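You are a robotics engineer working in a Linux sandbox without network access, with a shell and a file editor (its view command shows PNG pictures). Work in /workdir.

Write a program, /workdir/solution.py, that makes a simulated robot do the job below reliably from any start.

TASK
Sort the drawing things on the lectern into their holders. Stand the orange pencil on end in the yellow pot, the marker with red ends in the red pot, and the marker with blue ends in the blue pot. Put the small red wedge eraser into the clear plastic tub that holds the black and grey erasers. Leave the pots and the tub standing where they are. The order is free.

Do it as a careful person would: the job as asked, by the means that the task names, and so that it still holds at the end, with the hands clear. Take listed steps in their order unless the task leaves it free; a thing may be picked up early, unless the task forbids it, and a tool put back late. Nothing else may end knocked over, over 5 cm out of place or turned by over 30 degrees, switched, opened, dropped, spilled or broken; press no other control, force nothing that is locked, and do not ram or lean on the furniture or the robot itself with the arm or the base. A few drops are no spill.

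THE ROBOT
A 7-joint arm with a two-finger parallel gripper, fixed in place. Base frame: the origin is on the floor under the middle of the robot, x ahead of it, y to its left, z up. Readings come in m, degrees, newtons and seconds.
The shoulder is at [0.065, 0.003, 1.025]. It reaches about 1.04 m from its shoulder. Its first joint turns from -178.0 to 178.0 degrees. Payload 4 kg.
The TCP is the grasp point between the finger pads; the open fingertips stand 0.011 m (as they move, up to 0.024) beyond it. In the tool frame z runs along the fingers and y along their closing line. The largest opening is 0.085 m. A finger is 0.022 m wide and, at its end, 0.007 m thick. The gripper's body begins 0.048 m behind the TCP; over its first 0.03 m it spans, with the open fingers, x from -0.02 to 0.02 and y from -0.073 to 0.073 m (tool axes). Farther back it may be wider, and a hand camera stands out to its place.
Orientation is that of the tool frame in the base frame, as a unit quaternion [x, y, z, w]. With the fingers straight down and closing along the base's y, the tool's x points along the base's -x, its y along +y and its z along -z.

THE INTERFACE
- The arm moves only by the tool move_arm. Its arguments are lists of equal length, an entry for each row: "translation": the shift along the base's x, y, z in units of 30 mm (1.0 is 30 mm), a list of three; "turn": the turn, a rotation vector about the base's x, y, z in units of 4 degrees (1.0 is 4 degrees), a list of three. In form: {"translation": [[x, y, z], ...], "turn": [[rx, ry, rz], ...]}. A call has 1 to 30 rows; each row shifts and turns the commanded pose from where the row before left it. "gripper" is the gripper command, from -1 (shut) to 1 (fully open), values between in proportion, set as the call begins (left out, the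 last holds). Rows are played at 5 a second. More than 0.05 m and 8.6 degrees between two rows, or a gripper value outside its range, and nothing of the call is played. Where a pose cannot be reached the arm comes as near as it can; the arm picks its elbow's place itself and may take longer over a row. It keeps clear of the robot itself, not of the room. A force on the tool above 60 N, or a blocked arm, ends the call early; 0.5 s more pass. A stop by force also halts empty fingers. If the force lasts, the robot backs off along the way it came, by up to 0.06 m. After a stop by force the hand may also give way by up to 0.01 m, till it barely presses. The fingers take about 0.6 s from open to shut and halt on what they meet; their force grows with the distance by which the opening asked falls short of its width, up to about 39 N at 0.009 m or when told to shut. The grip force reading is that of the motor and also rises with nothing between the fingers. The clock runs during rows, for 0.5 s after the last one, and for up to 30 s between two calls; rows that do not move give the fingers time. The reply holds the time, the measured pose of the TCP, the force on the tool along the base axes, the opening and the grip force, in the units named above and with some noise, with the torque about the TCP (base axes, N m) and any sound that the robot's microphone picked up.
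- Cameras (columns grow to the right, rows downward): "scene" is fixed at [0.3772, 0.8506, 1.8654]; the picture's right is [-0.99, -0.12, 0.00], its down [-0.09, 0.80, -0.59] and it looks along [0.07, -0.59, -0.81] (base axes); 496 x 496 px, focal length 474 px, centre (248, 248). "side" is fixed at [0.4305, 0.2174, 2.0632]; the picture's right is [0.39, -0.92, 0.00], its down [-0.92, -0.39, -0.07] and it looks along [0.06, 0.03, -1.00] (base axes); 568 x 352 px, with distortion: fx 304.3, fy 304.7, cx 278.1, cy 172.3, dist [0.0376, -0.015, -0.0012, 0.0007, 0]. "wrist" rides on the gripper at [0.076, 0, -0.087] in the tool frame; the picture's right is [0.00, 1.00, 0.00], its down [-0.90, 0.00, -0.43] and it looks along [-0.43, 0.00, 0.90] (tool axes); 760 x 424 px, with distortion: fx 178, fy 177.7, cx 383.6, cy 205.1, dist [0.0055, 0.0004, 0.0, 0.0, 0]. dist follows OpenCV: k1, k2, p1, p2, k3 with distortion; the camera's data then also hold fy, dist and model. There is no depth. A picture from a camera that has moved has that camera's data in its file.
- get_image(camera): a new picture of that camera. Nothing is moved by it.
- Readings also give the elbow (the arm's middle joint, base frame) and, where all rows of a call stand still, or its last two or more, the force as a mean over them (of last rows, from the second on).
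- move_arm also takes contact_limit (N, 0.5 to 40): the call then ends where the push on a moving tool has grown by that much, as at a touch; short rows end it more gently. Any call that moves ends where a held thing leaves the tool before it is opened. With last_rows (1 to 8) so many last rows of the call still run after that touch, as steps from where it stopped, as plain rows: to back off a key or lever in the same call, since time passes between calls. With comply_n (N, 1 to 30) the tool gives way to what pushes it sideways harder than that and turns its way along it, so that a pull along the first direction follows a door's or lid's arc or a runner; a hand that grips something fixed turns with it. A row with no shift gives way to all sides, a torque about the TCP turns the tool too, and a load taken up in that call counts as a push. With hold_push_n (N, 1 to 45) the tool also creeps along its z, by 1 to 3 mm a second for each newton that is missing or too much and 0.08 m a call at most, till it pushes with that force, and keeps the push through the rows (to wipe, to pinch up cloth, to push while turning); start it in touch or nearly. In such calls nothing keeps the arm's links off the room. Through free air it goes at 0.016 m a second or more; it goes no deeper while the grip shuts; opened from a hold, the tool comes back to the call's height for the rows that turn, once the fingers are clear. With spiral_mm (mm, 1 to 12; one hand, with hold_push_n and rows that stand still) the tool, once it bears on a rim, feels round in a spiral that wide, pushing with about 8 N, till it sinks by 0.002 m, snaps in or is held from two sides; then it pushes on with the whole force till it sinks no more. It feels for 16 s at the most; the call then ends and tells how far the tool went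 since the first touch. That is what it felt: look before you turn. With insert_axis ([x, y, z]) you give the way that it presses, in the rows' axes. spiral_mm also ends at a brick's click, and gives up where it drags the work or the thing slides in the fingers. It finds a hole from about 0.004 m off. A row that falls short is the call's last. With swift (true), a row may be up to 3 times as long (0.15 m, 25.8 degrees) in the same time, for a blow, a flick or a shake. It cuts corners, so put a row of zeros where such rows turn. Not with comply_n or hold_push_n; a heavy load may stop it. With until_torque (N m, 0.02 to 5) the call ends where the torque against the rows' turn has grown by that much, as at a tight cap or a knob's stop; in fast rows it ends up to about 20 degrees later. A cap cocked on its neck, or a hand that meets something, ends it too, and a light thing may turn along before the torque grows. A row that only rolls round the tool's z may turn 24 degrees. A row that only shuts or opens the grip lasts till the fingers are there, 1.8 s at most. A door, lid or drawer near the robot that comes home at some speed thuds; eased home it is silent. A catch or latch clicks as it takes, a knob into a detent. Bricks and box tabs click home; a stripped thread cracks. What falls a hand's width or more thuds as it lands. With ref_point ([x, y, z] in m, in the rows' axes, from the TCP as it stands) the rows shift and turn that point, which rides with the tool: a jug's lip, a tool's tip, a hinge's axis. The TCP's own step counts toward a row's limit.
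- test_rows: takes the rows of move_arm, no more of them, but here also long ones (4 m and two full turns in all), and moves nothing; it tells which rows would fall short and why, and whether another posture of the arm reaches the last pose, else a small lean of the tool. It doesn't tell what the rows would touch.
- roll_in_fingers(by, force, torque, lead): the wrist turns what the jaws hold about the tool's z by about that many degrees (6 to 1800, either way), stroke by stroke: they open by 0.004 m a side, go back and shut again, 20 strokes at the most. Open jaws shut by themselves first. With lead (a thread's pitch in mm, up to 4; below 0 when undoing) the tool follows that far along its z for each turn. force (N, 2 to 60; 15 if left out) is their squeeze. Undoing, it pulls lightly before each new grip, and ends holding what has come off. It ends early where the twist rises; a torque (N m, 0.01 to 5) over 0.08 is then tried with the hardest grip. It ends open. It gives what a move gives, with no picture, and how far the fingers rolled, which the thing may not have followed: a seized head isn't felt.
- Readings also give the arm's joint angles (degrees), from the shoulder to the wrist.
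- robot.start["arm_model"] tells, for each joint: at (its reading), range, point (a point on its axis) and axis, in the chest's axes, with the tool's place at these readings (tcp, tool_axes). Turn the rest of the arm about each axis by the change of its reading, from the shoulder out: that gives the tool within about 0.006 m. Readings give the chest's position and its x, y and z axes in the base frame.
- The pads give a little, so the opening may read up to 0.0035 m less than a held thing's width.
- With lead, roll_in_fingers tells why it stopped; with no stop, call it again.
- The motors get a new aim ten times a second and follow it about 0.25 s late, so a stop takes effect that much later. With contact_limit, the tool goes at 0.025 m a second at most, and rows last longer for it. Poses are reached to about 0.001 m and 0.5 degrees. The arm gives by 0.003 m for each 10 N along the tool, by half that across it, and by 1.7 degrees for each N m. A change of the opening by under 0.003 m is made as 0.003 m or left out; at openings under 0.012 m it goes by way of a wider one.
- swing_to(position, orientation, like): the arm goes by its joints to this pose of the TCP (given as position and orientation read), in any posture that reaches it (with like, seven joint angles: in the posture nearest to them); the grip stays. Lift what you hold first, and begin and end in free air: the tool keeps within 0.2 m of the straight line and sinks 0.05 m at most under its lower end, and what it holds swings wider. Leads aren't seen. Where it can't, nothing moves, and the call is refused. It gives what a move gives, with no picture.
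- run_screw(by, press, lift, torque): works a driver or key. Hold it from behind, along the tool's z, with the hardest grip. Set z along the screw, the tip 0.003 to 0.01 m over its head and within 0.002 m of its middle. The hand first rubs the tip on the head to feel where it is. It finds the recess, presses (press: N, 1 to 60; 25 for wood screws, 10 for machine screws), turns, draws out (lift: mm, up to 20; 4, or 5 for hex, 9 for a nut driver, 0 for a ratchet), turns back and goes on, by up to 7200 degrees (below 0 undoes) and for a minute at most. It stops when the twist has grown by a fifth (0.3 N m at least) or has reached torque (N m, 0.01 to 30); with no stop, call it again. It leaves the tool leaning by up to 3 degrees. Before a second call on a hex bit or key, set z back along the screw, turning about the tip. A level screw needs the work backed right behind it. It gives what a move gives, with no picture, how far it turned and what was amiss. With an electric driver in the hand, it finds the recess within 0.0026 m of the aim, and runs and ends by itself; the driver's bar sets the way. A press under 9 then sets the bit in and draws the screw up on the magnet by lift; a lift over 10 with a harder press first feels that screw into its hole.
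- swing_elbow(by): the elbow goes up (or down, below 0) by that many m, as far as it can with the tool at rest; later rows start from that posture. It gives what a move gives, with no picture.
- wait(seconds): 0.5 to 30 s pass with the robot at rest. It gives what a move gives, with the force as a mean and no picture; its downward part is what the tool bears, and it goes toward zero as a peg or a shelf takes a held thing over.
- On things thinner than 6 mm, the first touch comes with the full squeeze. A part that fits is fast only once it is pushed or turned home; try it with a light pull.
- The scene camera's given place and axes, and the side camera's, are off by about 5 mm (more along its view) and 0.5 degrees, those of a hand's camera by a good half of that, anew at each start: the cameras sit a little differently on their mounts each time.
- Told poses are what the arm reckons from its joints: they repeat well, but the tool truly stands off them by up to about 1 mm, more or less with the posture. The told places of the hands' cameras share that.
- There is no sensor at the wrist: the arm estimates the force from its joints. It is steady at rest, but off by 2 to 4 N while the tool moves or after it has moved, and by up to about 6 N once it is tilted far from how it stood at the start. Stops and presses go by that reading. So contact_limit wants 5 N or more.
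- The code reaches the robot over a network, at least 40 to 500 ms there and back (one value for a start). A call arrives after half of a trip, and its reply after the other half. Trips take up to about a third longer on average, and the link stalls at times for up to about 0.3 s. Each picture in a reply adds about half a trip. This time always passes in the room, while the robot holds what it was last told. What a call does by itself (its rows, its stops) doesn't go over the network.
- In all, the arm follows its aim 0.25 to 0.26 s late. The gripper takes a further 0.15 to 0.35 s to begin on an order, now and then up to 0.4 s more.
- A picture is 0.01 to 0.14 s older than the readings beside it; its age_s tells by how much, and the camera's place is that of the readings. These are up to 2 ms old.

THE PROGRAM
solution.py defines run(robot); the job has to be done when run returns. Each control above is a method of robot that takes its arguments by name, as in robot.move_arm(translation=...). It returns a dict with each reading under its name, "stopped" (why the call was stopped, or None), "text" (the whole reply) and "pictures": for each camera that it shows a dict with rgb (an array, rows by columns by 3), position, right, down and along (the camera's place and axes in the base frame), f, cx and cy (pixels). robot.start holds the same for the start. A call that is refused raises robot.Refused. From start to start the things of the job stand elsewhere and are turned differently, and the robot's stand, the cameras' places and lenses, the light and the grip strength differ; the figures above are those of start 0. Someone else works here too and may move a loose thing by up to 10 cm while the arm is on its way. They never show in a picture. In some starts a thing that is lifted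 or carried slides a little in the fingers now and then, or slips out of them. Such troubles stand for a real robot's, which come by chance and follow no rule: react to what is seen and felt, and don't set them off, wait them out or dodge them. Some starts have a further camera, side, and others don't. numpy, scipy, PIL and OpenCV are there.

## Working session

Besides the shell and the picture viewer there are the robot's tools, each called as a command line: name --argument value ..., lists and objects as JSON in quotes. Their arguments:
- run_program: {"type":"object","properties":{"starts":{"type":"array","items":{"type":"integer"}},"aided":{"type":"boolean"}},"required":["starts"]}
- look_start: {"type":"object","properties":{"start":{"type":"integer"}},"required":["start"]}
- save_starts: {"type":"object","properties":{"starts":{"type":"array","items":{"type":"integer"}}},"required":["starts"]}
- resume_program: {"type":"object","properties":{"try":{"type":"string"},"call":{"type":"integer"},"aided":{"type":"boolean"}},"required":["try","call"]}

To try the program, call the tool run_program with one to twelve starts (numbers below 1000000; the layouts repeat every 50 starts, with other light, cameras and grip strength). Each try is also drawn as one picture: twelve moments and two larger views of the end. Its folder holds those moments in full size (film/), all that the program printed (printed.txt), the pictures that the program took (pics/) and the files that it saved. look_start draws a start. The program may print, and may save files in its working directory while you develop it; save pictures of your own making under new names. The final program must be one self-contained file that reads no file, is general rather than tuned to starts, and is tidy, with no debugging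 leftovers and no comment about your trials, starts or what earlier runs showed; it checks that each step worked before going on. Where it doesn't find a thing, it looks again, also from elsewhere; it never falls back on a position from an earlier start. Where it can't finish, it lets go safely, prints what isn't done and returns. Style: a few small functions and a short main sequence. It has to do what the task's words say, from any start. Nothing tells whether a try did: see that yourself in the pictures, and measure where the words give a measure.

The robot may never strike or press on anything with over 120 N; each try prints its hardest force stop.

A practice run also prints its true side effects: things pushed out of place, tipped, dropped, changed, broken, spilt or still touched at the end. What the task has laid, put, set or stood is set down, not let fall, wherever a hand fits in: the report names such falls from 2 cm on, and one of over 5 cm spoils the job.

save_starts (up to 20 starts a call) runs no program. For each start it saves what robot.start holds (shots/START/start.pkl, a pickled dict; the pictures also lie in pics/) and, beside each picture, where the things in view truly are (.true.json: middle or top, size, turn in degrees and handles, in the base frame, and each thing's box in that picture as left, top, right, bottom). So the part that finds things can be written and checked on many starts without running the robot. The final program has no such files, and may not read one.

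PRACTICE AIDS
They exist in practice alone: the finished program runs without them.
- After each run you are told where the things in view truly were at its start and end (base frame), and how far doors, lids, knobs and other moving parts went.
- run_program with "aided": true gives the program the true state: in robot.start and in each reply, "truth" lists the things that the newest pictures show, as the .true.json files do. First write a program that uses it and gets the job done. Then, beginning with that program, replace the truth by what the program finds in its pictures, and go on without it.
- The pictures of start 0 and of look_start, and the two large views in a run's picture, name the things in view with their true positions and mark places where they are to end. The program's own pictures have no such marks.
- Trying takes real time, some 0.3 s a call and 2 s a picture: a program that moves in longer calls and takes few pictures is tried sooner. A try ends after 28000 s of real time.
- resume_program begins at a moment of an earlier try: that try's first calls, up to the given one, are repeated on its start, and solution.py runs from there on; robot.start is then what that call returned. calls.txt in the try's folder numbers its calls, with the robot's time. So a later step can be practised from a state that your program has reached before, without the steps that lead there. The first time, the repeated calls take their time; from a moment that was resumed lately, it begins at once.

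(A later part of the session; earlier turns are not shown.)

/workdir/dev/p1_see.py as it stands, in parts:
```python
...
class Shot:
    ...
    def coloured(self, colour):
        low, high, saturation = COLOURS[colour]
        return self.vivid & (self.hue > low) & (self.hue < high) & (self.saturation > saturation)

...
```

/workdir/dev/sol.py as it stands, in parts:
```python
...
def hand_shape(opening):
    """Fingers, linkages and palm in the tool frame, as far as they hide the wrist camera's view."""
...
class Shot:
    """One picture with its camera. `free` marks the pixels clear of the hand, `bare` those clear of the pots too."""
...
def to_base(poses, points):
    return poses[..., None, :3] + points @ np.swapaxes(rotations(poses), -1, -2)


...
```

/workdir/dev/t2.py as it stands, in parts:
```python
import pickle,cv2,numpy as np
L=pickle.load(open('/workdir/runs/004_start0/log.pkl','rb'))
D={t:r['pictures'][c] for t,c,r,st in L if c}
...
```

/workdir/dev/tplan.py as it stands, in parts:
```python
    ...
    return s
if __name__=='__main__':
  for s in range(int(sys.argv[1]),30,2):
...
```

run_program --starts '[0]' --aided true

```text
start 0: the program ran to its end; ended at 779 s after 468 calls; force stops 0; side effects: pencil on the floor; pencil was dropped, not set down; picture: runs/005_start0/film.png
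truly, at the start (base frame, m): drawing pencil middle [0.71, 0.031, 0.987], turned 90.0 degrees; brush pot middle [0.47, 0.053, 0.995], turned 19.0 degrees; sketch marker middle [0.424, 0.228, 0.952], turned 42.0 degrees; brush pot middle [0.55, 0.29, 0.995], turned -90.0 degrees; sketch marker middle [0.523, 0.579, 0.952], turned 92.0 degrees; brush pot middle [0.599, 0.45, 0.995], turned -27.0 degrees; wedge eraser middle [0.595, 0.088, 0.95], turned -155.0 degrees; plastic tub middle [0.71, 0.045, 0.979], turned -90.0 degrees; wedge eraser middle [0.67, 0.032, 0.954], turned -72.0 degrees; wedge eraser middle [0.686, 0.078, 0.954], turned -144.0 degrees; wedge eraser middle [0.71, 0.003, 0.954], turned 0.0 degrees
truly, at the end (base frame, m): drawing pencil middle [0.47, -0.468, 0.004], turned -45.0 degrees; brush pot middle [0.47, 0.053, 0.995], turned 19.0 degrees; sketch marker middle [0.569, 0.275, 1.021], turned -45.0 degrees; brush pot middle [0.551, 0.29, 0.995], turned -90.0 degrees; sketch marker middle [0.526, 0.579, 0.952], turned 92.0 degrees; brush pot middle [0.599, 0.45, 0.995], turned -27.0 degrees; wedge eraser middle [0.71, 0.048, 0.954], turned -149.0 degrees; plastic tub middle [0.709, 0.052, 0.979], turned -88.0 degrees
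truly, parts that move: keyboard next key slides from 0 (shut) to 2 (open) mm: -0 at the start, -0 to -0 on the way, -0 at the end; keyboard back key slides from 0 (shut) to 2 (open) mm: -0 at the start, -0 to -0 on the way, -0 at the end; keyboard plot key slides from 0 (shut) to 2 (open) mm: -0 at the start, -0 to -0 on the way, -0 at the end; keyboard print key slides from 0 (shut) to 2 (open) mm: -0 at the start, -0 to -0 on the way, -0 at the end; control panel camera button slides from 0 (shut) to 2 (open) mm: -0 at the start, -0 to -0 on the way, -0 at the end; monitor screen turns from -15 (shut) to 5 (open) degrees: 0.1 at the start, 0.1 to 0.1 on the way, 0.1 at the end
0.3, -2.3] 0.0368 [47.9, 53.6, -4.3, 35.7, 5.6, 82.3, 41.1]
== blue marker
  pic111 t675 z0.9438 yel[3 6 1] red[2 3 1] blu[1 4 1] ERA[1 8 5] BLU[2 7 1]
  way True 2.70 (0, np.float64(0.05199999999999999), 85, 0, 0)
  pic112 t680 z0.9438 blu[-3  5  1] BLU[-1  5  1]
  fingers None t682 [0.4862, 0.4747, 1.0941] [-0.9, -0.3, -2.2] 0.0368 [45.0, 51.4, -7.3, 17.5, 2.1, 108.0, 42.8]
  pic113 t683 z0.9438 BLU[-1  4  1]
  move None t687 [0.5239, 0.5182, 0.9805] [-0.7, 2.0, -0.3] 0.0368 [45.3, 60.2, -6.9, 20.2, 2.5, 95.8, 43.3]
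  move stopped in row 12: the force on the tool changed by as much as was asked; the commanded pose now lies on the row's line, as far along as the tool got t690 [0.5274, 0.5203, 0.9687] [-0.6, 0.6, 0.2] 0.0368 [45.4, 61.9, -6.7, 18.5, 2.6, 96.1, 43.5]
  feel_down -0.0014822510755410079 t690 [0.5274, 0.5203, 0.9687] [-0.6, 0.6, 0.2] 0.0368 [45.4, 61.9, -6.7, 18.5, 2.6, 96.1, 43.5]
  fingers None t693 [0.5276, 0.5204, 0.9704] [0.7, 0.4, -2.0] 0.0148 [45.5, 62.0, -6.7, 18.0, 2.6, 96.5, 43.5]
  way True 1.66 (30, (7, 7))
  pic114 t706 z0.9438
blue marker: its holder isn't seen
  way True 1.22 (15, (7, 7))
  pic115 t709 z0.9438
blue marker: its holder isn't seen
  way True 1.15 (15, (7, 7))
  pic116 t711 z0.9438
blue marker: its holder isn't seen
  move None t723 [0.524, 0.518, 0.9881] [-0.9, 2.2, -0.8] 0.0148 [42.9, 62.8, -30.9, 15.6, -155.3, -99.5, -140.0]
  move stopped in row 14: the force on the tool changed by as much as was asked; the commanded pose now lies on the row's line, as far along as the tool got t726 [0.529, 0.5214, 0.9712] [0.5, 0.7, -1.8] 0.0148 [41.8, 63.1, -31.7, 18.8, -155.3, -96.1, -140.5]
  feel_down -0.007057057603424566 t726 [0.529, 0.5214, 0.9712] [0.5, 0.7, -1.8] 0.0148 [41.8, 63.1, -31.7, 18.8, -155.3, -96.1, -140.5]
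  fingers None t728 [0.5277, 0.5205, 0.9699] [0.1, 1.3, -0.6] 0.0364 [42.0, 63.1, -31.5, 18.8, -155.1, -96.3, -140.7]
  swing None t754 [0.4434, 0.2723, 1.2239] [-0.1, 0.4, -1.3] 0.0364 [34.2, 16.7, -1.5, 54.6, 0.4, 99.1, -0.3]
  pic117 t754 z0.9438 yel[3 6 1] red[2 3 1] blu[2 4 1] ERA[1 8 5] BLU[2 7 1]
  pic118 t757 z0.9438 red[1 6 1] blu[1 5 1] RED*[ 30 -15   8] BLU[2 6 1]
  pic119 t761 z0.9438 red[4 2 1] blu[3 3 1] ERA[3 5 5] RED*[ 8 -6  6]
  pic120 t764 z0.9438 blu[2 3 1] ERA[2 7 5] BLU[2 5 1]
  pic121 t768 z0.9438 blu[1 5 1] RED*[11 -1  6] BLU[2 5 1]
  pic122 t774 z0.9438 yel[3 1 1] red[4 3 1] ERA[4 2 5]
  pic123 t779 z0.9438 red[0 6 1] blu[1 6 1] RED*[33 -5  6]
Not done: pencil, eraser, blue marker
```

```bash
cd /workdir && cut -c1-260 runs/005_start0/printed.txt | head -150
```

```text
  swing None t8 [0.3966, 0.3273, 1.2314] [-0.4, 1.7, -2.3] 0.0853 [44.5, 17.0, 0.7, 52.7, 0.0, 100.7, 0.4]
== pencil
  pic2 t15 z0.9469 tub[ 6  1 -2] red[ 2  3 -2] blu[ 2  6 -2] PEN[ 8 -2 -5] ERA[ 5  1 -2] RED[ 4  3 -2] BLU[ 3  9 -2]
  pic3 t18 z0.9469 red[ 2  5 -2] blu[ 4  5 -2] BLU[ 3  8 -2]
  pic4 t22 z0.9469 tub[ 6  2 -2] yel[ 4  3 -2] red[ 3  4 -2] blu[ 2  7 -2] PEN[ 5  1 -1] ERA[ 5  0 -2] RED*[-142  -44  -72]
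  way True 1.39 (0, 0.025, 65, -10, 0)
  pic5 t28 z0.9469 tub[ 2  2 -2] yel[-1  1 -2] PEN[ 11 -14 -20] ERA[ 0  1 -2]
  fingers None t30 [0.6431, 0.0151, 1.0966] [0.6, 1.0, -0.4] 0.0288 [0.7, 31.4, -0.8, 55.3, -0.2, 84.0, 93.7]
  pic6 t31 z0.9469 tub[ 1  1 -2] yel[-1  2 -2] PEN[-1  4  1] ERA[ 0  0 -2]
  way True 1.29 (0, 0.025, 75, -10, 0)
  pic7 t34 z0.9469 tub[ 1  2 -2] yel[-1  2 -2] PEN[0 2 1] ERA[ 0  0 -2]
  fingers None t36 [0.6495, 0.0208, 1.0965] [0.7, 0.2, -0.9] 0.0288 [9.1, 32.9, 3.2, 53.5, 9.0, 85.1, 86.6]
  pic8 t37 z0.9469 tub[ 0  1 -2] PEN[-1  3  2] ERA[-1  0 -2]
  move None t41 [0.7067, 0.0101, 1.0145] [-2.2, 0.5, 1.3] 0.0288 [7.6, 42.7, 3.2, 50.8, 9.6, 78.1, 86.6]
  move None t43 [0.7092, 0.0065, 1.0045] [-1.3, -1.0, -1.4] 0.0288 [6.9, 43.2, 2.9, 51.7, 9.2, 76.7, 86.9]
  feel_down 0.00044495210398554086 t43 [0.7092, 0.0065, 1.0045] [-1.3, -1.0, -1.4] 0.0288 [6.9, 43.2, 2.9, 51.7, 9.2, 76.7, 86.9]
  fingers None t44 [0.7092, 0.0066, 1.0044] [-1.4, -0.9, -1.5] 0.008 [6.9, 43.2, 2.9, 51.7, 9.2, 76.6, 86.9]
  way True 2.31 (285, (7, 7))
  pic9 t50 z0.9469
pencil: its holder isn't seen
  way True 1.75 (285, (7, 7))
  pic10 t52 z0.9469
pencil: its holder isn't seen
  way True 1.75 (285, (7, 7))
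  pic11 t54 z0.9469
pencil: its holder isn't seen
  move None t57 [0.4224, 0.0148, 1.1484] [-1.4, -5.3, 0.6] 0.0076 [50.9, 19.3, 7.7, 100.8, 53.9, 100.6, 51.6]
  move stopped in row 17: the force on the tool changed by as much as was asked; the commanded pose now lies on the row's line, as far along as the tool got t68 [0.4251, 0.0116, 1.0612] [-2.5, -6.2, 1.9] 0.0076 [49.8, 26.5, 6.9, 109.1, 52.7, 90.6, 39.1]
  feel_down -0.07665082941343426 t68 [0.4251, 0.0116, 1.0612] [-2.5, -6.2, 1.9] 0.0076 [49.8, 26.5, 6.9, 109.1, 52.7, 90.6, 39.1]
  fingers None t69 [0.4251, 0.0116, 1.0612] [-2.4, -6.2, 1.7] 0.0288 [49.8, 26.5, 6.9, 109.1, 52.7, 90.6, 39.1]
== pencil
  pic12 t77 z0.9469 tub[ 6  1 -2] yel[ 3  4 -2] red[ 2  3 -2] blu[ 2  6 -2] ERA[ 5  2 -2] RED[ 3  3 -2] BLU[ 3  9 -2]
  pic13 t80 z0.9469 red[ 3  4 -2] blu[ 4  5 -2] BLU[ 3  8 -2]
  pic14 t84 z0.9469 tub[ 5  1 -2] red[ 3  4 -2] blu[ 2  7 -2] ERA[ 5  0 -2] RED*[-141  -43  -72]
  pic15 t87 z0.9469 tub[ 5  0 -2] blu[ 2  5 -2] ERA[ 131 -174   -2] RED*[-128  -79  -70] BLU[ 2  7 -2]
  pic16 t90 z0.9469 red[ 3  4 -2] blu[ 4  4 -2] BLU[ 4  5 -2]
  pic17 t96 z0.9469 tub[ 9  4 -2] yel[ 3  2 -2] red[ 4  6 -2] ERA[ 7  1 -2] RED[ 4  5 -2]
  pic18 t100 z0.9469 red[ 2  5 -2] blu[ 5  7 -2] RED[ 1  4 -2]
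pencil: it or its holder wasn't found
== pencil
  pic19 t103 z0.9469 tub[ 6  1 -2] yel[ 3  4 -2] red[ 2  3 -2] blu[ 2  6 -2] ERA[ 5  2 -2] RED[ 3  3 -2] BLU[ 3  9 -2]
  pic20 t107 z0.9469 red[ 2  4 -2] blu[ 3  5 -2] BLU[ 3  7 -2]
  pic21 t111 z0.9469 tub[ 5  1 -2] red[ 3  4 -2] blu[ 2  7 -2] ERA[ 5  0 -2] RED*[-138  -47  -68]
  pic22 t115 z0.9469 tub[ 5  0 -2] blu[ 2  4 -2] RED*[-130  -79  -70] BLU[ 2  7 -2]
  pic23 t118 z0.9469 red[ 3  5 -2] blu[ 4  4 -2] BLU[ 3  6 -2]
  pic24 t124 z0.9469 tub[ 9  3 -2] yel[ 4  2 -2] red[ 5  6 -2] ERA[ 7  1 -2] RED[ 4  5 -2]
  pic25 t129 z0.9469 red[ 2  5 -2] blu[ 5  7 -2] RED[ 2  4 -2]
pencil: it or its holder wasn't found
== eraser
  pic26 t133 z0.9469 tub[ 6  1 -2] yel[ 3  4 -2] red[ 2  3 -2] blu[ 2  5 -2] ERA[ 5  1 -2] RED[ 2  3 -2] BLU[ 3  9 -2]
  way True 1.09 (300, 0.0, 80, 0, 0)
  pic27 t138 z0.9469 tub[ 5  0 -2] ERA[ 4 -2 -2]
  fingers None t140 [0.5842, 0.0917, 1.0972] [-1.3, 0.0, -0.9] 0.0388 [30.4, 27.5, 28.6, 64.0, -5.5, 84.8, -48.7]
  pic28 t141 z0.9469 tub[ 4  0 -2] ERA[ 4 -2 -2]
  move None t145 [0.5893, 0.0914, 0.9863] [-0.7, -0.8, -0.8] 0.0388 [30.5, 29.9, 26.8, 81.0, -6.7, 64.3, -39.6]
  move stopped in row 13: the force on the tool changed by as much as was asked; the commanded pose now lies on the row's line, as far along as the tool got t148 [0.5897, 0.0902, 0.969] [-2.8, 0.6, 0.8] 0.0392 [29.8, 30.8, 26.2, 82.8, -7.4, 61.8, -39.0]
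  feel_down -0.004926168686079424 t148 [0.5897, 0.0902, 0.969] [-2.8, 0.6, 0.8] 0.0392 [29.8, 30.8, 26.2, 82.8, -7.4, 61.8, -39.0]
  fingers None t150 [0.5895, 0.0902, 0.9714] [-1.6, 1.2, -0.4] 0.0192 [29.8, 30.6, 26.2, 82.7, -7.4, 62.0, -39.0]
  way True 0.30 (330, (0, 0))
  pic29 t155 z0.9435 tub[ 2 -1  2]
  pic30 t156 z0.9435 tub[2 0 2]
  move None t162 [0.7043, 0.0521, 0.9866] [-1.1, -1.2, -1.6] 0.0188 [17.3, 44.5, 23.4, 53.6, -10.9, 75.8, -29.6]
  move stopped in row 11: the force on the tool changed by as much as was asked; the commanded pose now lies on the row's line, as far along as the tool got t165 [0.705, 0.0532, 0.9755] [-2.3, 1.1, -0.5] 0.0188 [17.8, 45.0, 24.7, 55.0, -12.6, 74.2, -28.8]
  feel_down 0.0009992290693279227 t165 [0.705, 0.0532, 0.9755] [-2.3, 1.1, -0.5] 0.0188 [17.8, 45.0, 24.7, 55.0, -12.6, 74.2, -28.8]
  fingers None t167 [0.7052, 0.053, 0.9766] [-1.6, 0.1, -1.0] 0.0295 [17.7, 44.9, 24.5, 55.0, -12.5, 74.3, -28.3]
  pic31 t170 z0.9435 tub[ 4 -1  2] ERA*[ 5 -2  5]
== red marker
  pic32 t174 z0.9435 tub[3 3 2] yel[4 6 2] red[2 3 2] blu[1 4 2] ERA*[1 9 5] RED[4 4 1] BLU[3 7 1]
  way True 0.77 (180, np.float64(0.05199999999999999), 60, 0, 0)
  pic33 t178 z0.9435 tub[7 2 2] yel[0 4 2] red[2 3 2] RED[2 4 1]
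  fingers None t180 [0.3646, 0.1778, 1.0933] [-1.2, 1.2, -4.0] 0.0368 [38.4, -14.9, 11.8, 117.6, -5.5, 48.2, 16.8]
  pic34 t182 z0.9435 yel[1 4 2] RED[2 3 1]
  move None t186 [0.3775, 0.1853, 0.9835] [0.7, 2.5, -2.9] 0.0368 [42.2, -4.9, 18.6, 132.5, -17.9, 24.5, 32.7]
  move stopped in row 11: the force on the tool changed by as much as was asked; the commanded pose now lies on the row's line, as far along as the tool got t189 [0.3805, 0.187, 0.9701] [3.3, 2.8, -2.5] 0.0368 [43.0, -2.7, 20.4, 133.8, -23.5, 22.0, 39.2]
  feel_down -0.0011393215521373623 t189 [0.3805, 0.187, 0.9701] [3.3, 2.8, -2.5] 0.0368 [43.0, -2.7, 20.4, 133.8, -23.5, 22.0, 39.2]
  fingers None t191 [0.3806, 0.1869, 0.9722] [2.1, 1.2, -3.7] 0.0148 [42.9, -3.0, 20.1, 133.5, -22.6, 22.3, 38.3]
  way True 0.95 (315, (7, 7))
  pic35 t200 z0.9438 tub[123  25   1] yel[-4  6  1] red[-5  2  1]
  held [ 0.0384 -0.      0.0456  0.866   0.      0.5   ] -> [ 0.0383 -0.      0.0498  0.8586  0.      0.5126] err [-2  2 -2]
  pic36 t202 z0.9438 tub[129 142   1] yel[-3  5  1]
  held [ 0.0383 -0.      0.0498  0.8586  0.      0.5126] -> [ 0.0405 -0.      0.0424  0.9371  0.      0.3489] err [ 3 -2 -4]
  move None t208 [0.5472, 0.2962, 1.0884] [-2.4, -5.7, -1.6] 0.0148 [58.2, 41.4, -1.7, 69.1, 60.5, 93.2, 65.0]
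  move stopped in row 9: the force on the tool changed by as much as was asked; the commanded pose now lies on the row's line, as far along as the tool got t211 [0.5477, 0.2963, 1.0798] [-0.9, -4.5, -0.9] 0.0148 [58.2, 41.6, -1.7, 70.4, 60.6, 92.1, 63.8]
  feel_down 0.002964147320260624 t211 [0.5477, 0.2963, 1.0798] [-0.9, -4.5, -0.9] 0.0148 [58.2, 41.6, -1.7, 70.4, 60.6, 92.1, 63.8]
  fingers None t213 [0.5486, 0.2965, 1.0808] [-1.1, -4.9, -1.1] 0.0295 [58.1, 41.6, -1.7, 70.1, 60.6, 92.2, 64.1]
  pic37 t216 z0.9438 tub[200 217   1] yel[-4  6  1] RED*[ 2 -2  6]
== blue marker
  pic38 t223 z0.9438 yel[3 6 1] red[2 3 1] blu[1 4 1] ERA[1 8 5] BLU[2 7 1]
  way True 2.41 (0, np.float64(0.05199999999999999), 85, 0, 0)
  pic39 t228 z0.9438 blu[-2  4  1] BLU[-1  4  1]
  fingers None t229 [0.4844, 0.476, 1.094] [-0.5, 1.0, 0.4] 0.0368 [45.2, 51.4, -7.7, 17.6, 2.6, 107.9, 43.3]
  pic40 t231 z0.9438 BLU[-1  5  1]
  move None t235 [0.5228, 0.517, 0.9816] [1.0, 1.4, -2.0] 0.0364 [45.2, 60.3, -7.4, 19.7, 2.8, 96.4, 44.0]
  move stopped in row 13: the force on the tool changed by as much as was asked; the commanded pose now lies on the row's line, as far along as the tool got t238 [0.5253, 0.522, 0.9687] [0.3, 0.5, -0.4] 0.0368 [45.7, 62.1, -7.1, 18.0, 3.0, 96.5, 43.9]
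  feel_down -0.0014822660867770399 t238 [0.5253, 0.522, 0.9687] [0.3, 0.5, -0.4] 0.0368 [45.7, 62.1, -7.1, 18.0, 3.0, 96.5, 43.9]
  fingers None t240 [0.5253, 0.5218, 0.9703] [0.9, 0.9, -2.0] 0.0148 [45.7, 62.2, -7.1, 17.7, 3.0, 96.7, 43.9]
  way True 1.66 (30, (7, 7))
  pic41 t254 z0.9438
blue marker: its holder isn't seen
  way True 1.22 (15, (7, 7))
  pic42 t257 z0.9438
blue marker: its holder isn't seen
  way True 1.14 (15, (7, 7))
  pic43 t259 z0.9438
blue marker: its holder isn't seen
  move None t271 [0.5222, 0.5169, 0.9879] [1.4, 0.6, -1.2] 0.0148 [42.8, 63.1, -34.0, 15.6, -152.4, -100.1, -140.4]
  move stopped in row 15: the force on the tool changed by as much as was asked; the commanded pose now lies on the row's line, as far along as the tool got t274 [0.5258, 0.5225, 0.9701] [0.5, 0.3, -0.8] 0.0148 [42.7, 64.3, -34.3, 16.3, -151.9, -98.2, -140.7]
  feel_down -0.008757023125110508 t274 [0.5258, 0.5225, 0.9701] [0.5, 0.3, -0.8] 0.0148 [42.7, 64.3, -34.3, 16.3, -151.9, -98.2, -140.7]
  fingers None t276 [0.5257, 0.5226, 0.9701] [0.3, 0.4, -1.1] 0.0364 [42.7, 64.3, -34.3, 16.3, -151.9, -98.2, -140.7]
== blue marker
blue marker: it found no way there; nothing moved
== blue marker
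  swing None t308 [0.4427, 0.2728, 1.2234] [-2.1, -0.7, -1.0] 0.0364 [35.0, 16.2, -0.4, 55.3, 0.1, 98.4, -0.2]
  pic44 t308 z0.9438 yel[3 6 1] red[2 3 1] blu[1 4 1] ERA[1 8 5] BLU[3 7 1]
  way True 2.33 (0, np.float64(0.05199999999999999), 85, 0, 0)
  pic45 t313 z0.9438 blu[-3  5  1] BLU[-1  5  1]
  fingers None t314 [0.4841, 0.4767, 1.0941] [-0.2, 0.9, -1.4] 0.0364 [45.0, 51.4, -10.6, 17.7, 5.4, 107.8, 42.6]
  pic46 t315 z0.9438 BLU[0 4 1]
  move None t320 [0.5236, 0.5197, 0.9817] [-1.3, 1.0, -1.3] 0.0364 [45.3, 62.2, -10.0, 15.7, 5.5, 98.8, 43.3]
  move stopped in row 11: the force on the tool changed by as much as was asked; the commanded pose now lies on the row's line, as far along as the tool got t322 [0.5265, 0.5235, 0.969] [-0.7, -0.2, 1.3] 0.0364 [45.3, 63.1, -9.9, 16.1, 5.5, 97.5, 43.3]
  feel_down -0.0012001820054204915 t322 [0.5265, 0.5235, 0.969] [-0.7, -0.2, 1.3] 0.0364 [45.3, 63.1, -9.9, 16.1, 5.5, 97.5, 43.3]
  fingers None t325 [0.5264, 0.5236, 0.9702] [-0.2, 0.8, -0.3] 0.0148 [45.4, 63.2, -10.0, 15.7, 5.5, 97.9, 43.4]
  way True 1.77 (30, (7, 7))
  pic47 t338 z0.9441
blue marker: its holder isn't seen
  way True 1.24 (15, (7, 7))
  pic48 t341 z0.9441
blue marker: its holder isn't seen
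  way True 1.16 (15, (7, 7))
  pic49 t343 z0.9441
blue marker: its holder isn't seen
  move None t355 [0.523, 0.519, 0.9896] [-0.8, 1.5, -1.7] 0.0148 [43.1, 63.3, -32.6, 14.5, -153.8, -100.4, -140.1]
  move stopped in row 14: the force on the tool changed by as much as was asked; the commanded pose now lies on the row's line, as far along as the tool got t359 [0.5268, 0.5223, 0.9706] [-0.4, 0.9, -0.8] 0.0148 [42.2, 63.5, -33.1, 18.1, -153.4, -96.8, -141.0]
  feel_down -0.008557076819074916 t359 [0.5268, 0.5223, 0.9706] [-0.4, 0.9, -0.8] 0.0148 [42.2, 63.5, -33.1, 18.1, -153.4, -96.8, -141.0]
  fingers None t360 [0.5268, 0.5224, 0.9706] [-0.4, 1.0, -1.1] 0.0364 [42.2, 63.5, -33.1, 18.2, -153.4, -96.8, -141.0]
  swing None t388 [0.4427, 0.2725, 1.2241] [0.6, 2.6, 0.4] 0.0364 [33.6, 16.4, -2.6, 55.0, 0.9, 98.6, -0.2]
  pic50 t388 z0.9441 yel[3 6 1] red[2 3 1] blu[1 4 1] ERA[1 8 4] BLU[3 7 0]
  pic51 t391 z0.9441 red[1 6 1] blu[1 5 1] RED*[ 38 -20   2] BLU[2 6 0]
  pic52 t394 z0.9441 yel[7 4 1] red[4 2 1] blu[3 3 1] ERA[4 4 4] RED*[ 5 -5  3]
  pic53 t398 z0.9441 blu[2 4 1] ERA[3 8 4] BLU[3 6 0]
  pic54 t402 z0.9441 blu[1 5 1] RED*[11 -2  5] BLU[2 6 0]
  pic55 t407 z0.9441 yel[3 1 1] red[4 3 1] ERA[4 2 4]
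  pic56 t411 z0.9441 red[0 6 1] blu[2 7 1] RED*[36 -4  3]
== pencil
  pic57 t415 z0.9441 yel[3 6 1] red[2 3 1] blu[2 4 1] ERA[1 8 4] BLU[3 7 0]
  pic58 t418 z0.9441 red[1 6 1] blu[2 5 1] RED*[ 25 -27   3] BLU[3 7 0]
  pic59 t423 z0.9441 yel[6 5 1] red[4 3 1] blu[3 4 1] ERA[3 5 4] RED*[ 5 -4  3]
  pic60 t426 z0.9441 blu[2 4 1] ERA[2 7 4] BLU[3 6 0]
  pic61 t430 z0.9441 blu[2 5 1] RED*[14 -4  7] BLU[3 6 0]
  pic62 t435 z0.9441 yel[3 1 1] red[4 3 1] ERA[4 2 4]
```

View /workdir/runs/005_start0/film.png

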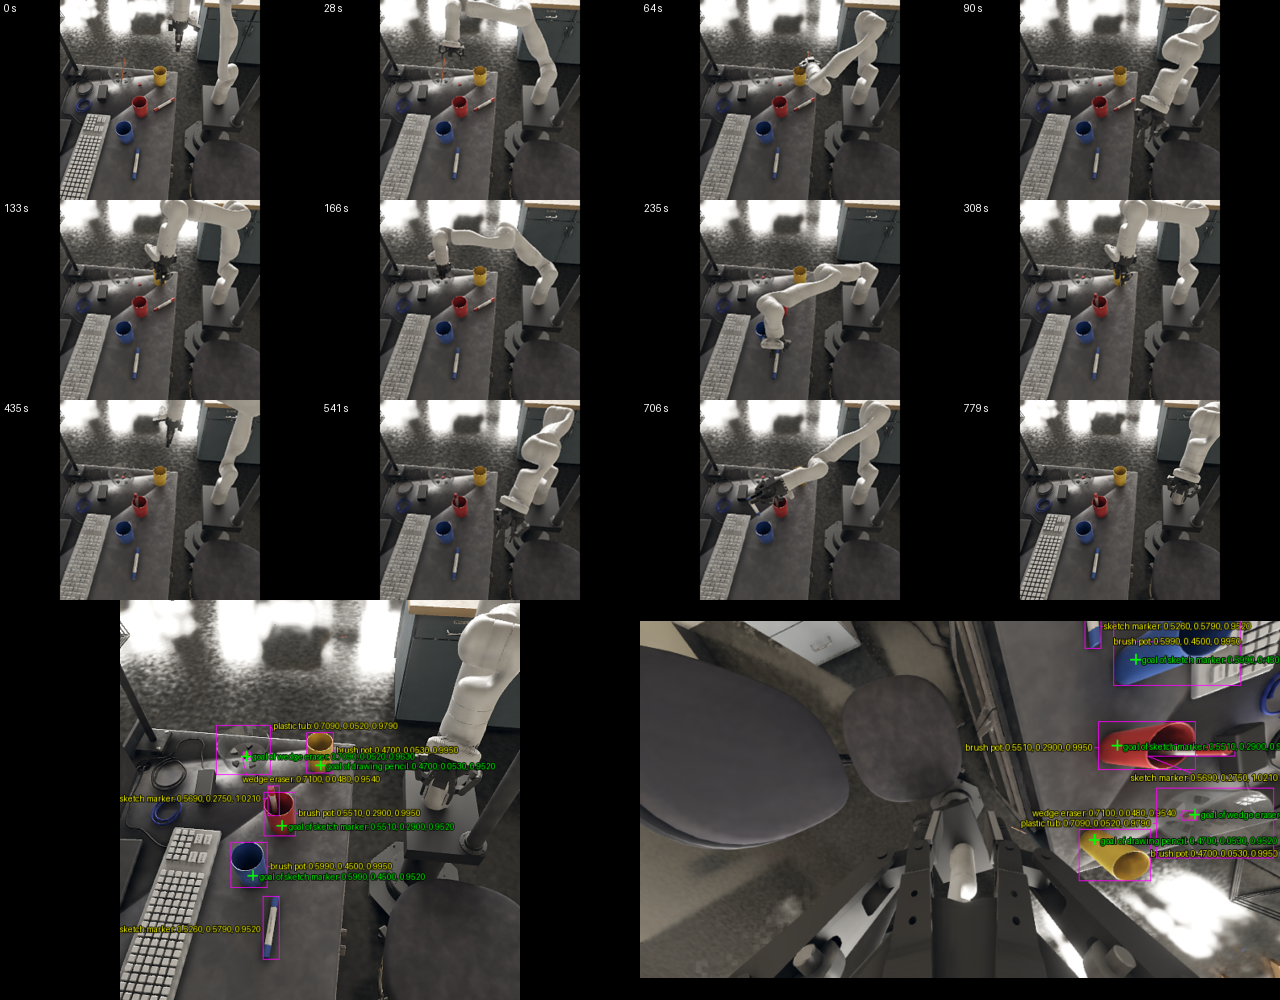

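```bash
cd /workdir && cat > dev/lg.py <<'E'
import pickle,glob,json,sys,numpy as np,cv2
sys.path.insert(0,'/workdir/dev')
from sol import *
np.set_printoptions(precision=4, suppress=True, linewidth=200)
def rundir(r): return glob.glob(f'/workdir/runs/{int(r):03d}_*')[0]
def load(r):
    d=rundir(r);L=pickle.load(open(d+'/log.pkl','rb'));F=[f for f in sorted(glob.glob(d+'/pics/*_wrist.png'),key=lambda f:int(f.split('/')[-1].split('_')[0]))][1:]
    for l,f in zip(L,F): l['file']=f
    return L
def shot(l):
    p=dict(l['picture'],rgb=cv2.imread(l['file'])[...,::-1])
    return Shot(p,[to_base(l['pose'],b) for b in hand_shape(l['opening'])])
if __name__=='__main__':
    L=load(sys.argv[1]);ims=[]
    for i in sys.argv[2:]:
        im=cv2.imread(L[int(i)]['file']);cv2.putText(im,i,(8,24),0,.8,(0,255,0),2);ims.append(im)
    if len(ims)%2: ims.append(ims[0]*0)
    cv2.imwrite('/workdir/dev/t.png',np.vstack([np.hstack(ims[i:i+2]) for i in range(0,len(ims),2)]))
E
python dev/lg.py 5 2 4 9 35 36 37 41 38
```

```text
(no output)
```

View /workdir/dev/t.png

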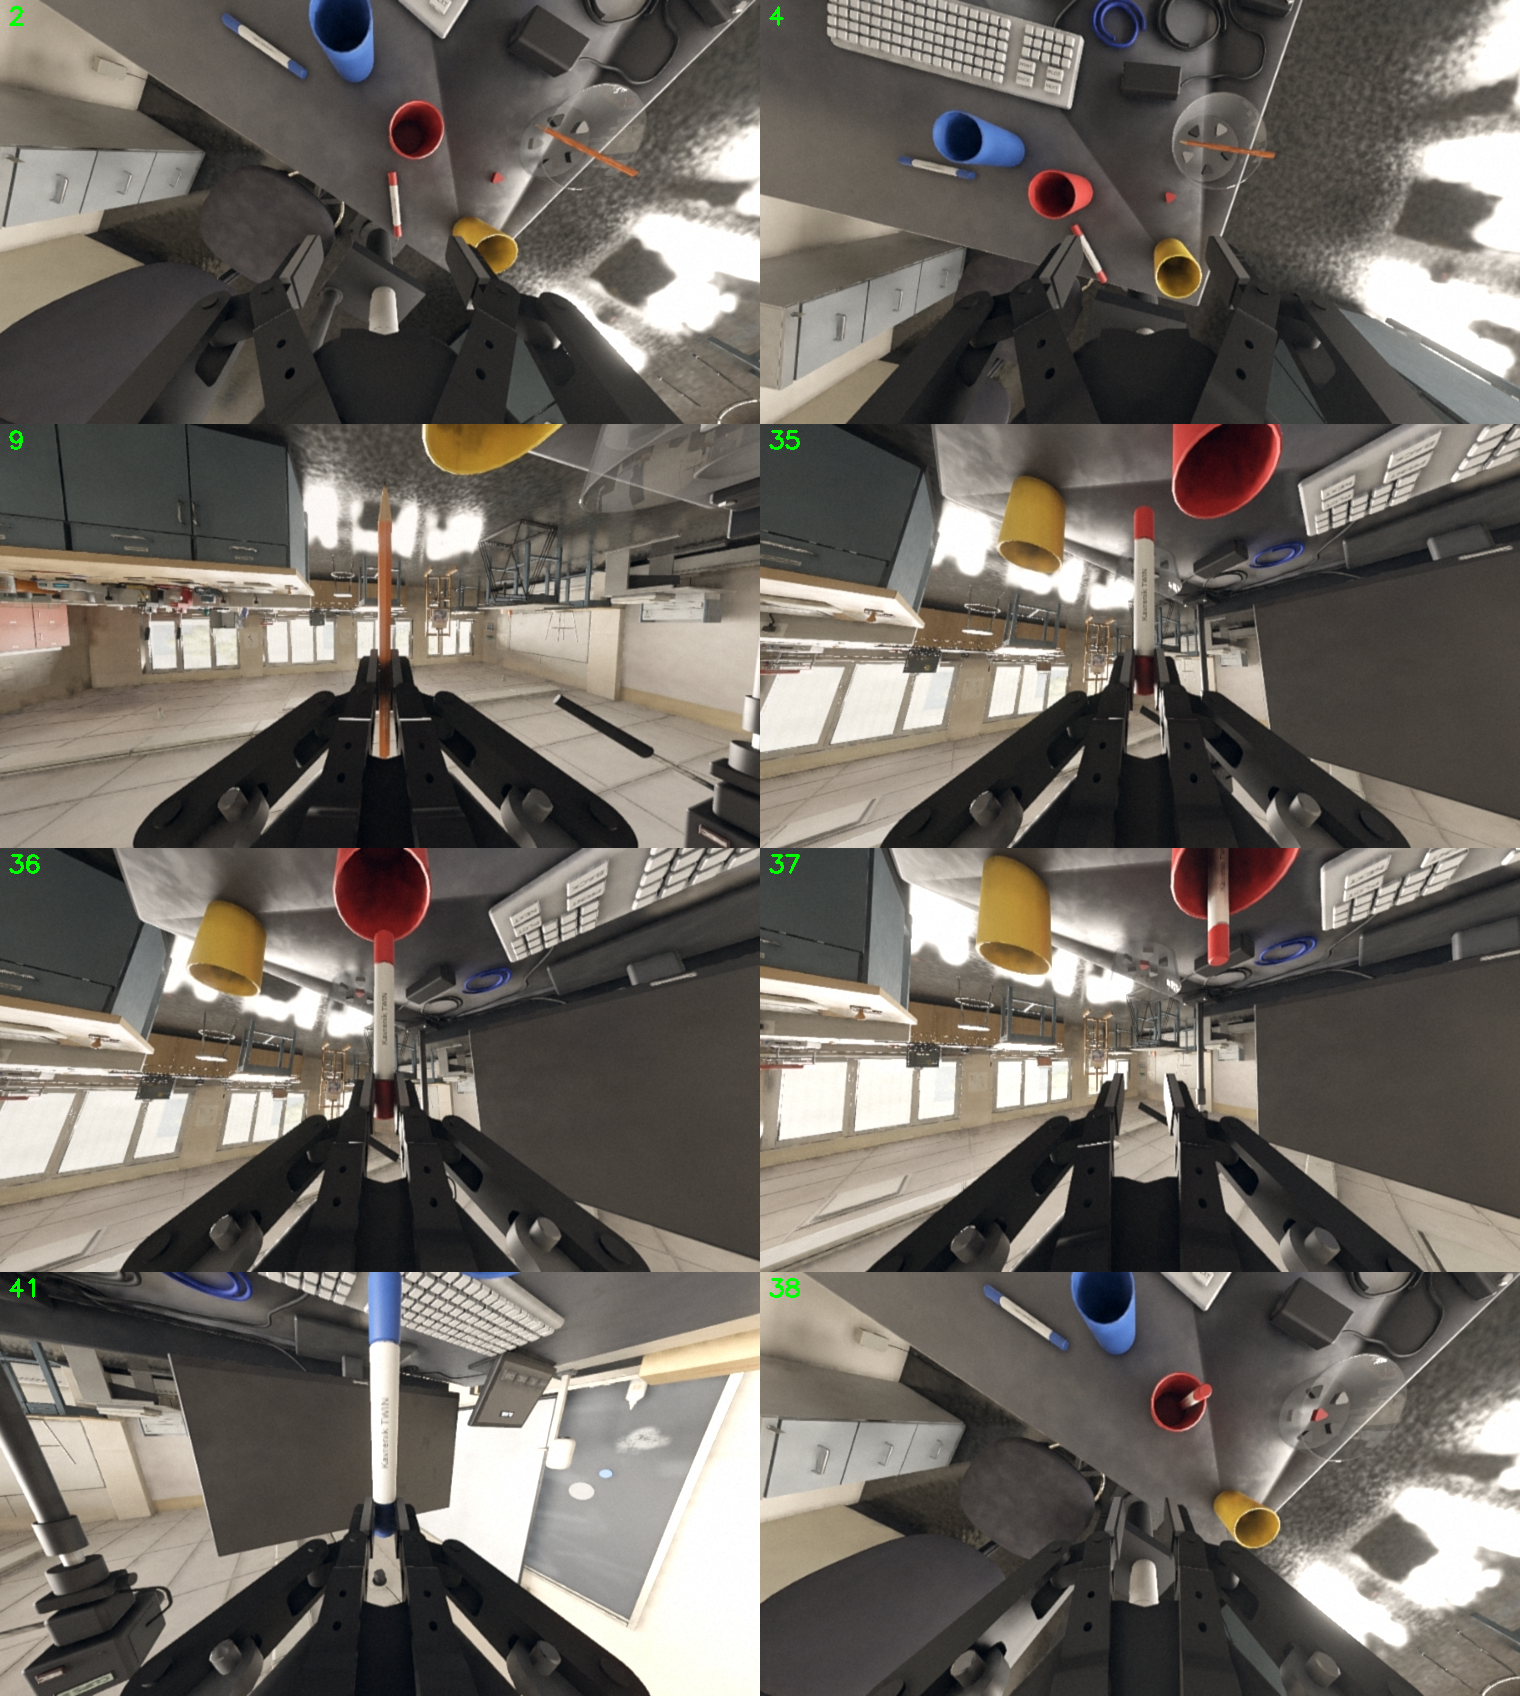

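```bash
cd /workdir && cat > dev/t6.py <<'E'
from lg import *
L=load(5)
last=None
for i,l in enumerate(L[:40]):
    t=[(t['centre'],t['yaw']) for t in l['truth'] if t['name']=='plastic tub']
    if t and t!=last: print(i,t); last=t
for i in (2,4,5,6,7,8):
    print(i,L[i]['picture']['position'],L[i]['lies']['pencil'])
ims=[]
for i,(u,v) in ((38,(418,130)),(37,(455,70)),(51,None),(52,None))[:2]:
    s=shot(L[i]);c=lambda a:cv2.resize(np.uint8(a[max(v-50,0):max(v-50,0)+100,u-50:u+50]),None,fx=4,fy=4,interpolation=0)
    g=lambda a:cv2.cvtColor(c(a*255.),cv2.COLOR_GRAY2BGR)
    ims.append(np.hstack([c(np.clip(s.rgb[...,::-1]*255,0,255)),g(s.saturation),g(s.coloured('red'))]))
cv2.imwrite('t2.png',np.vstack(ims))
E
cd dev && python t6.py && python lg.py 5 5 6 7 8 29 30
```

```text
0 [([0.71, 0.045, 0.979], -90.0)]
9 [([0.708, 0.052, 0.979], -88.0)]
31 [([0.709, 0.052, 0.979], -88.0)]
2 [0.4921 0.3056 1.3231] [ 0.702   0.0333  0.992  -0.0035  0.9046 -0.4263]
4 [0.6055 0.1478 1.3321] [ 0.7047  0.03    0.9882 -0.0067  0.9087 -0.4175]
5 [0.6221 0.0896 1.1812] [ 0.6987  0.0448  1.007   0.0291  0.8695 -0.4932]
6 [0.6709 0.1231 1.1615] [ 0.7105  0.0272  0.9858  0.0023  0.9041 -0.4274]
7 [0.6315 0.1099 1.1667] [ 0.7103  0.0286  0.9859  0.0039  0.8997 -0.4364]
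8 [0.6812 0.1165 1.1286] [ 0.7106  0.0278  0.9854  0.0021  0.9003 -0.4354]
```

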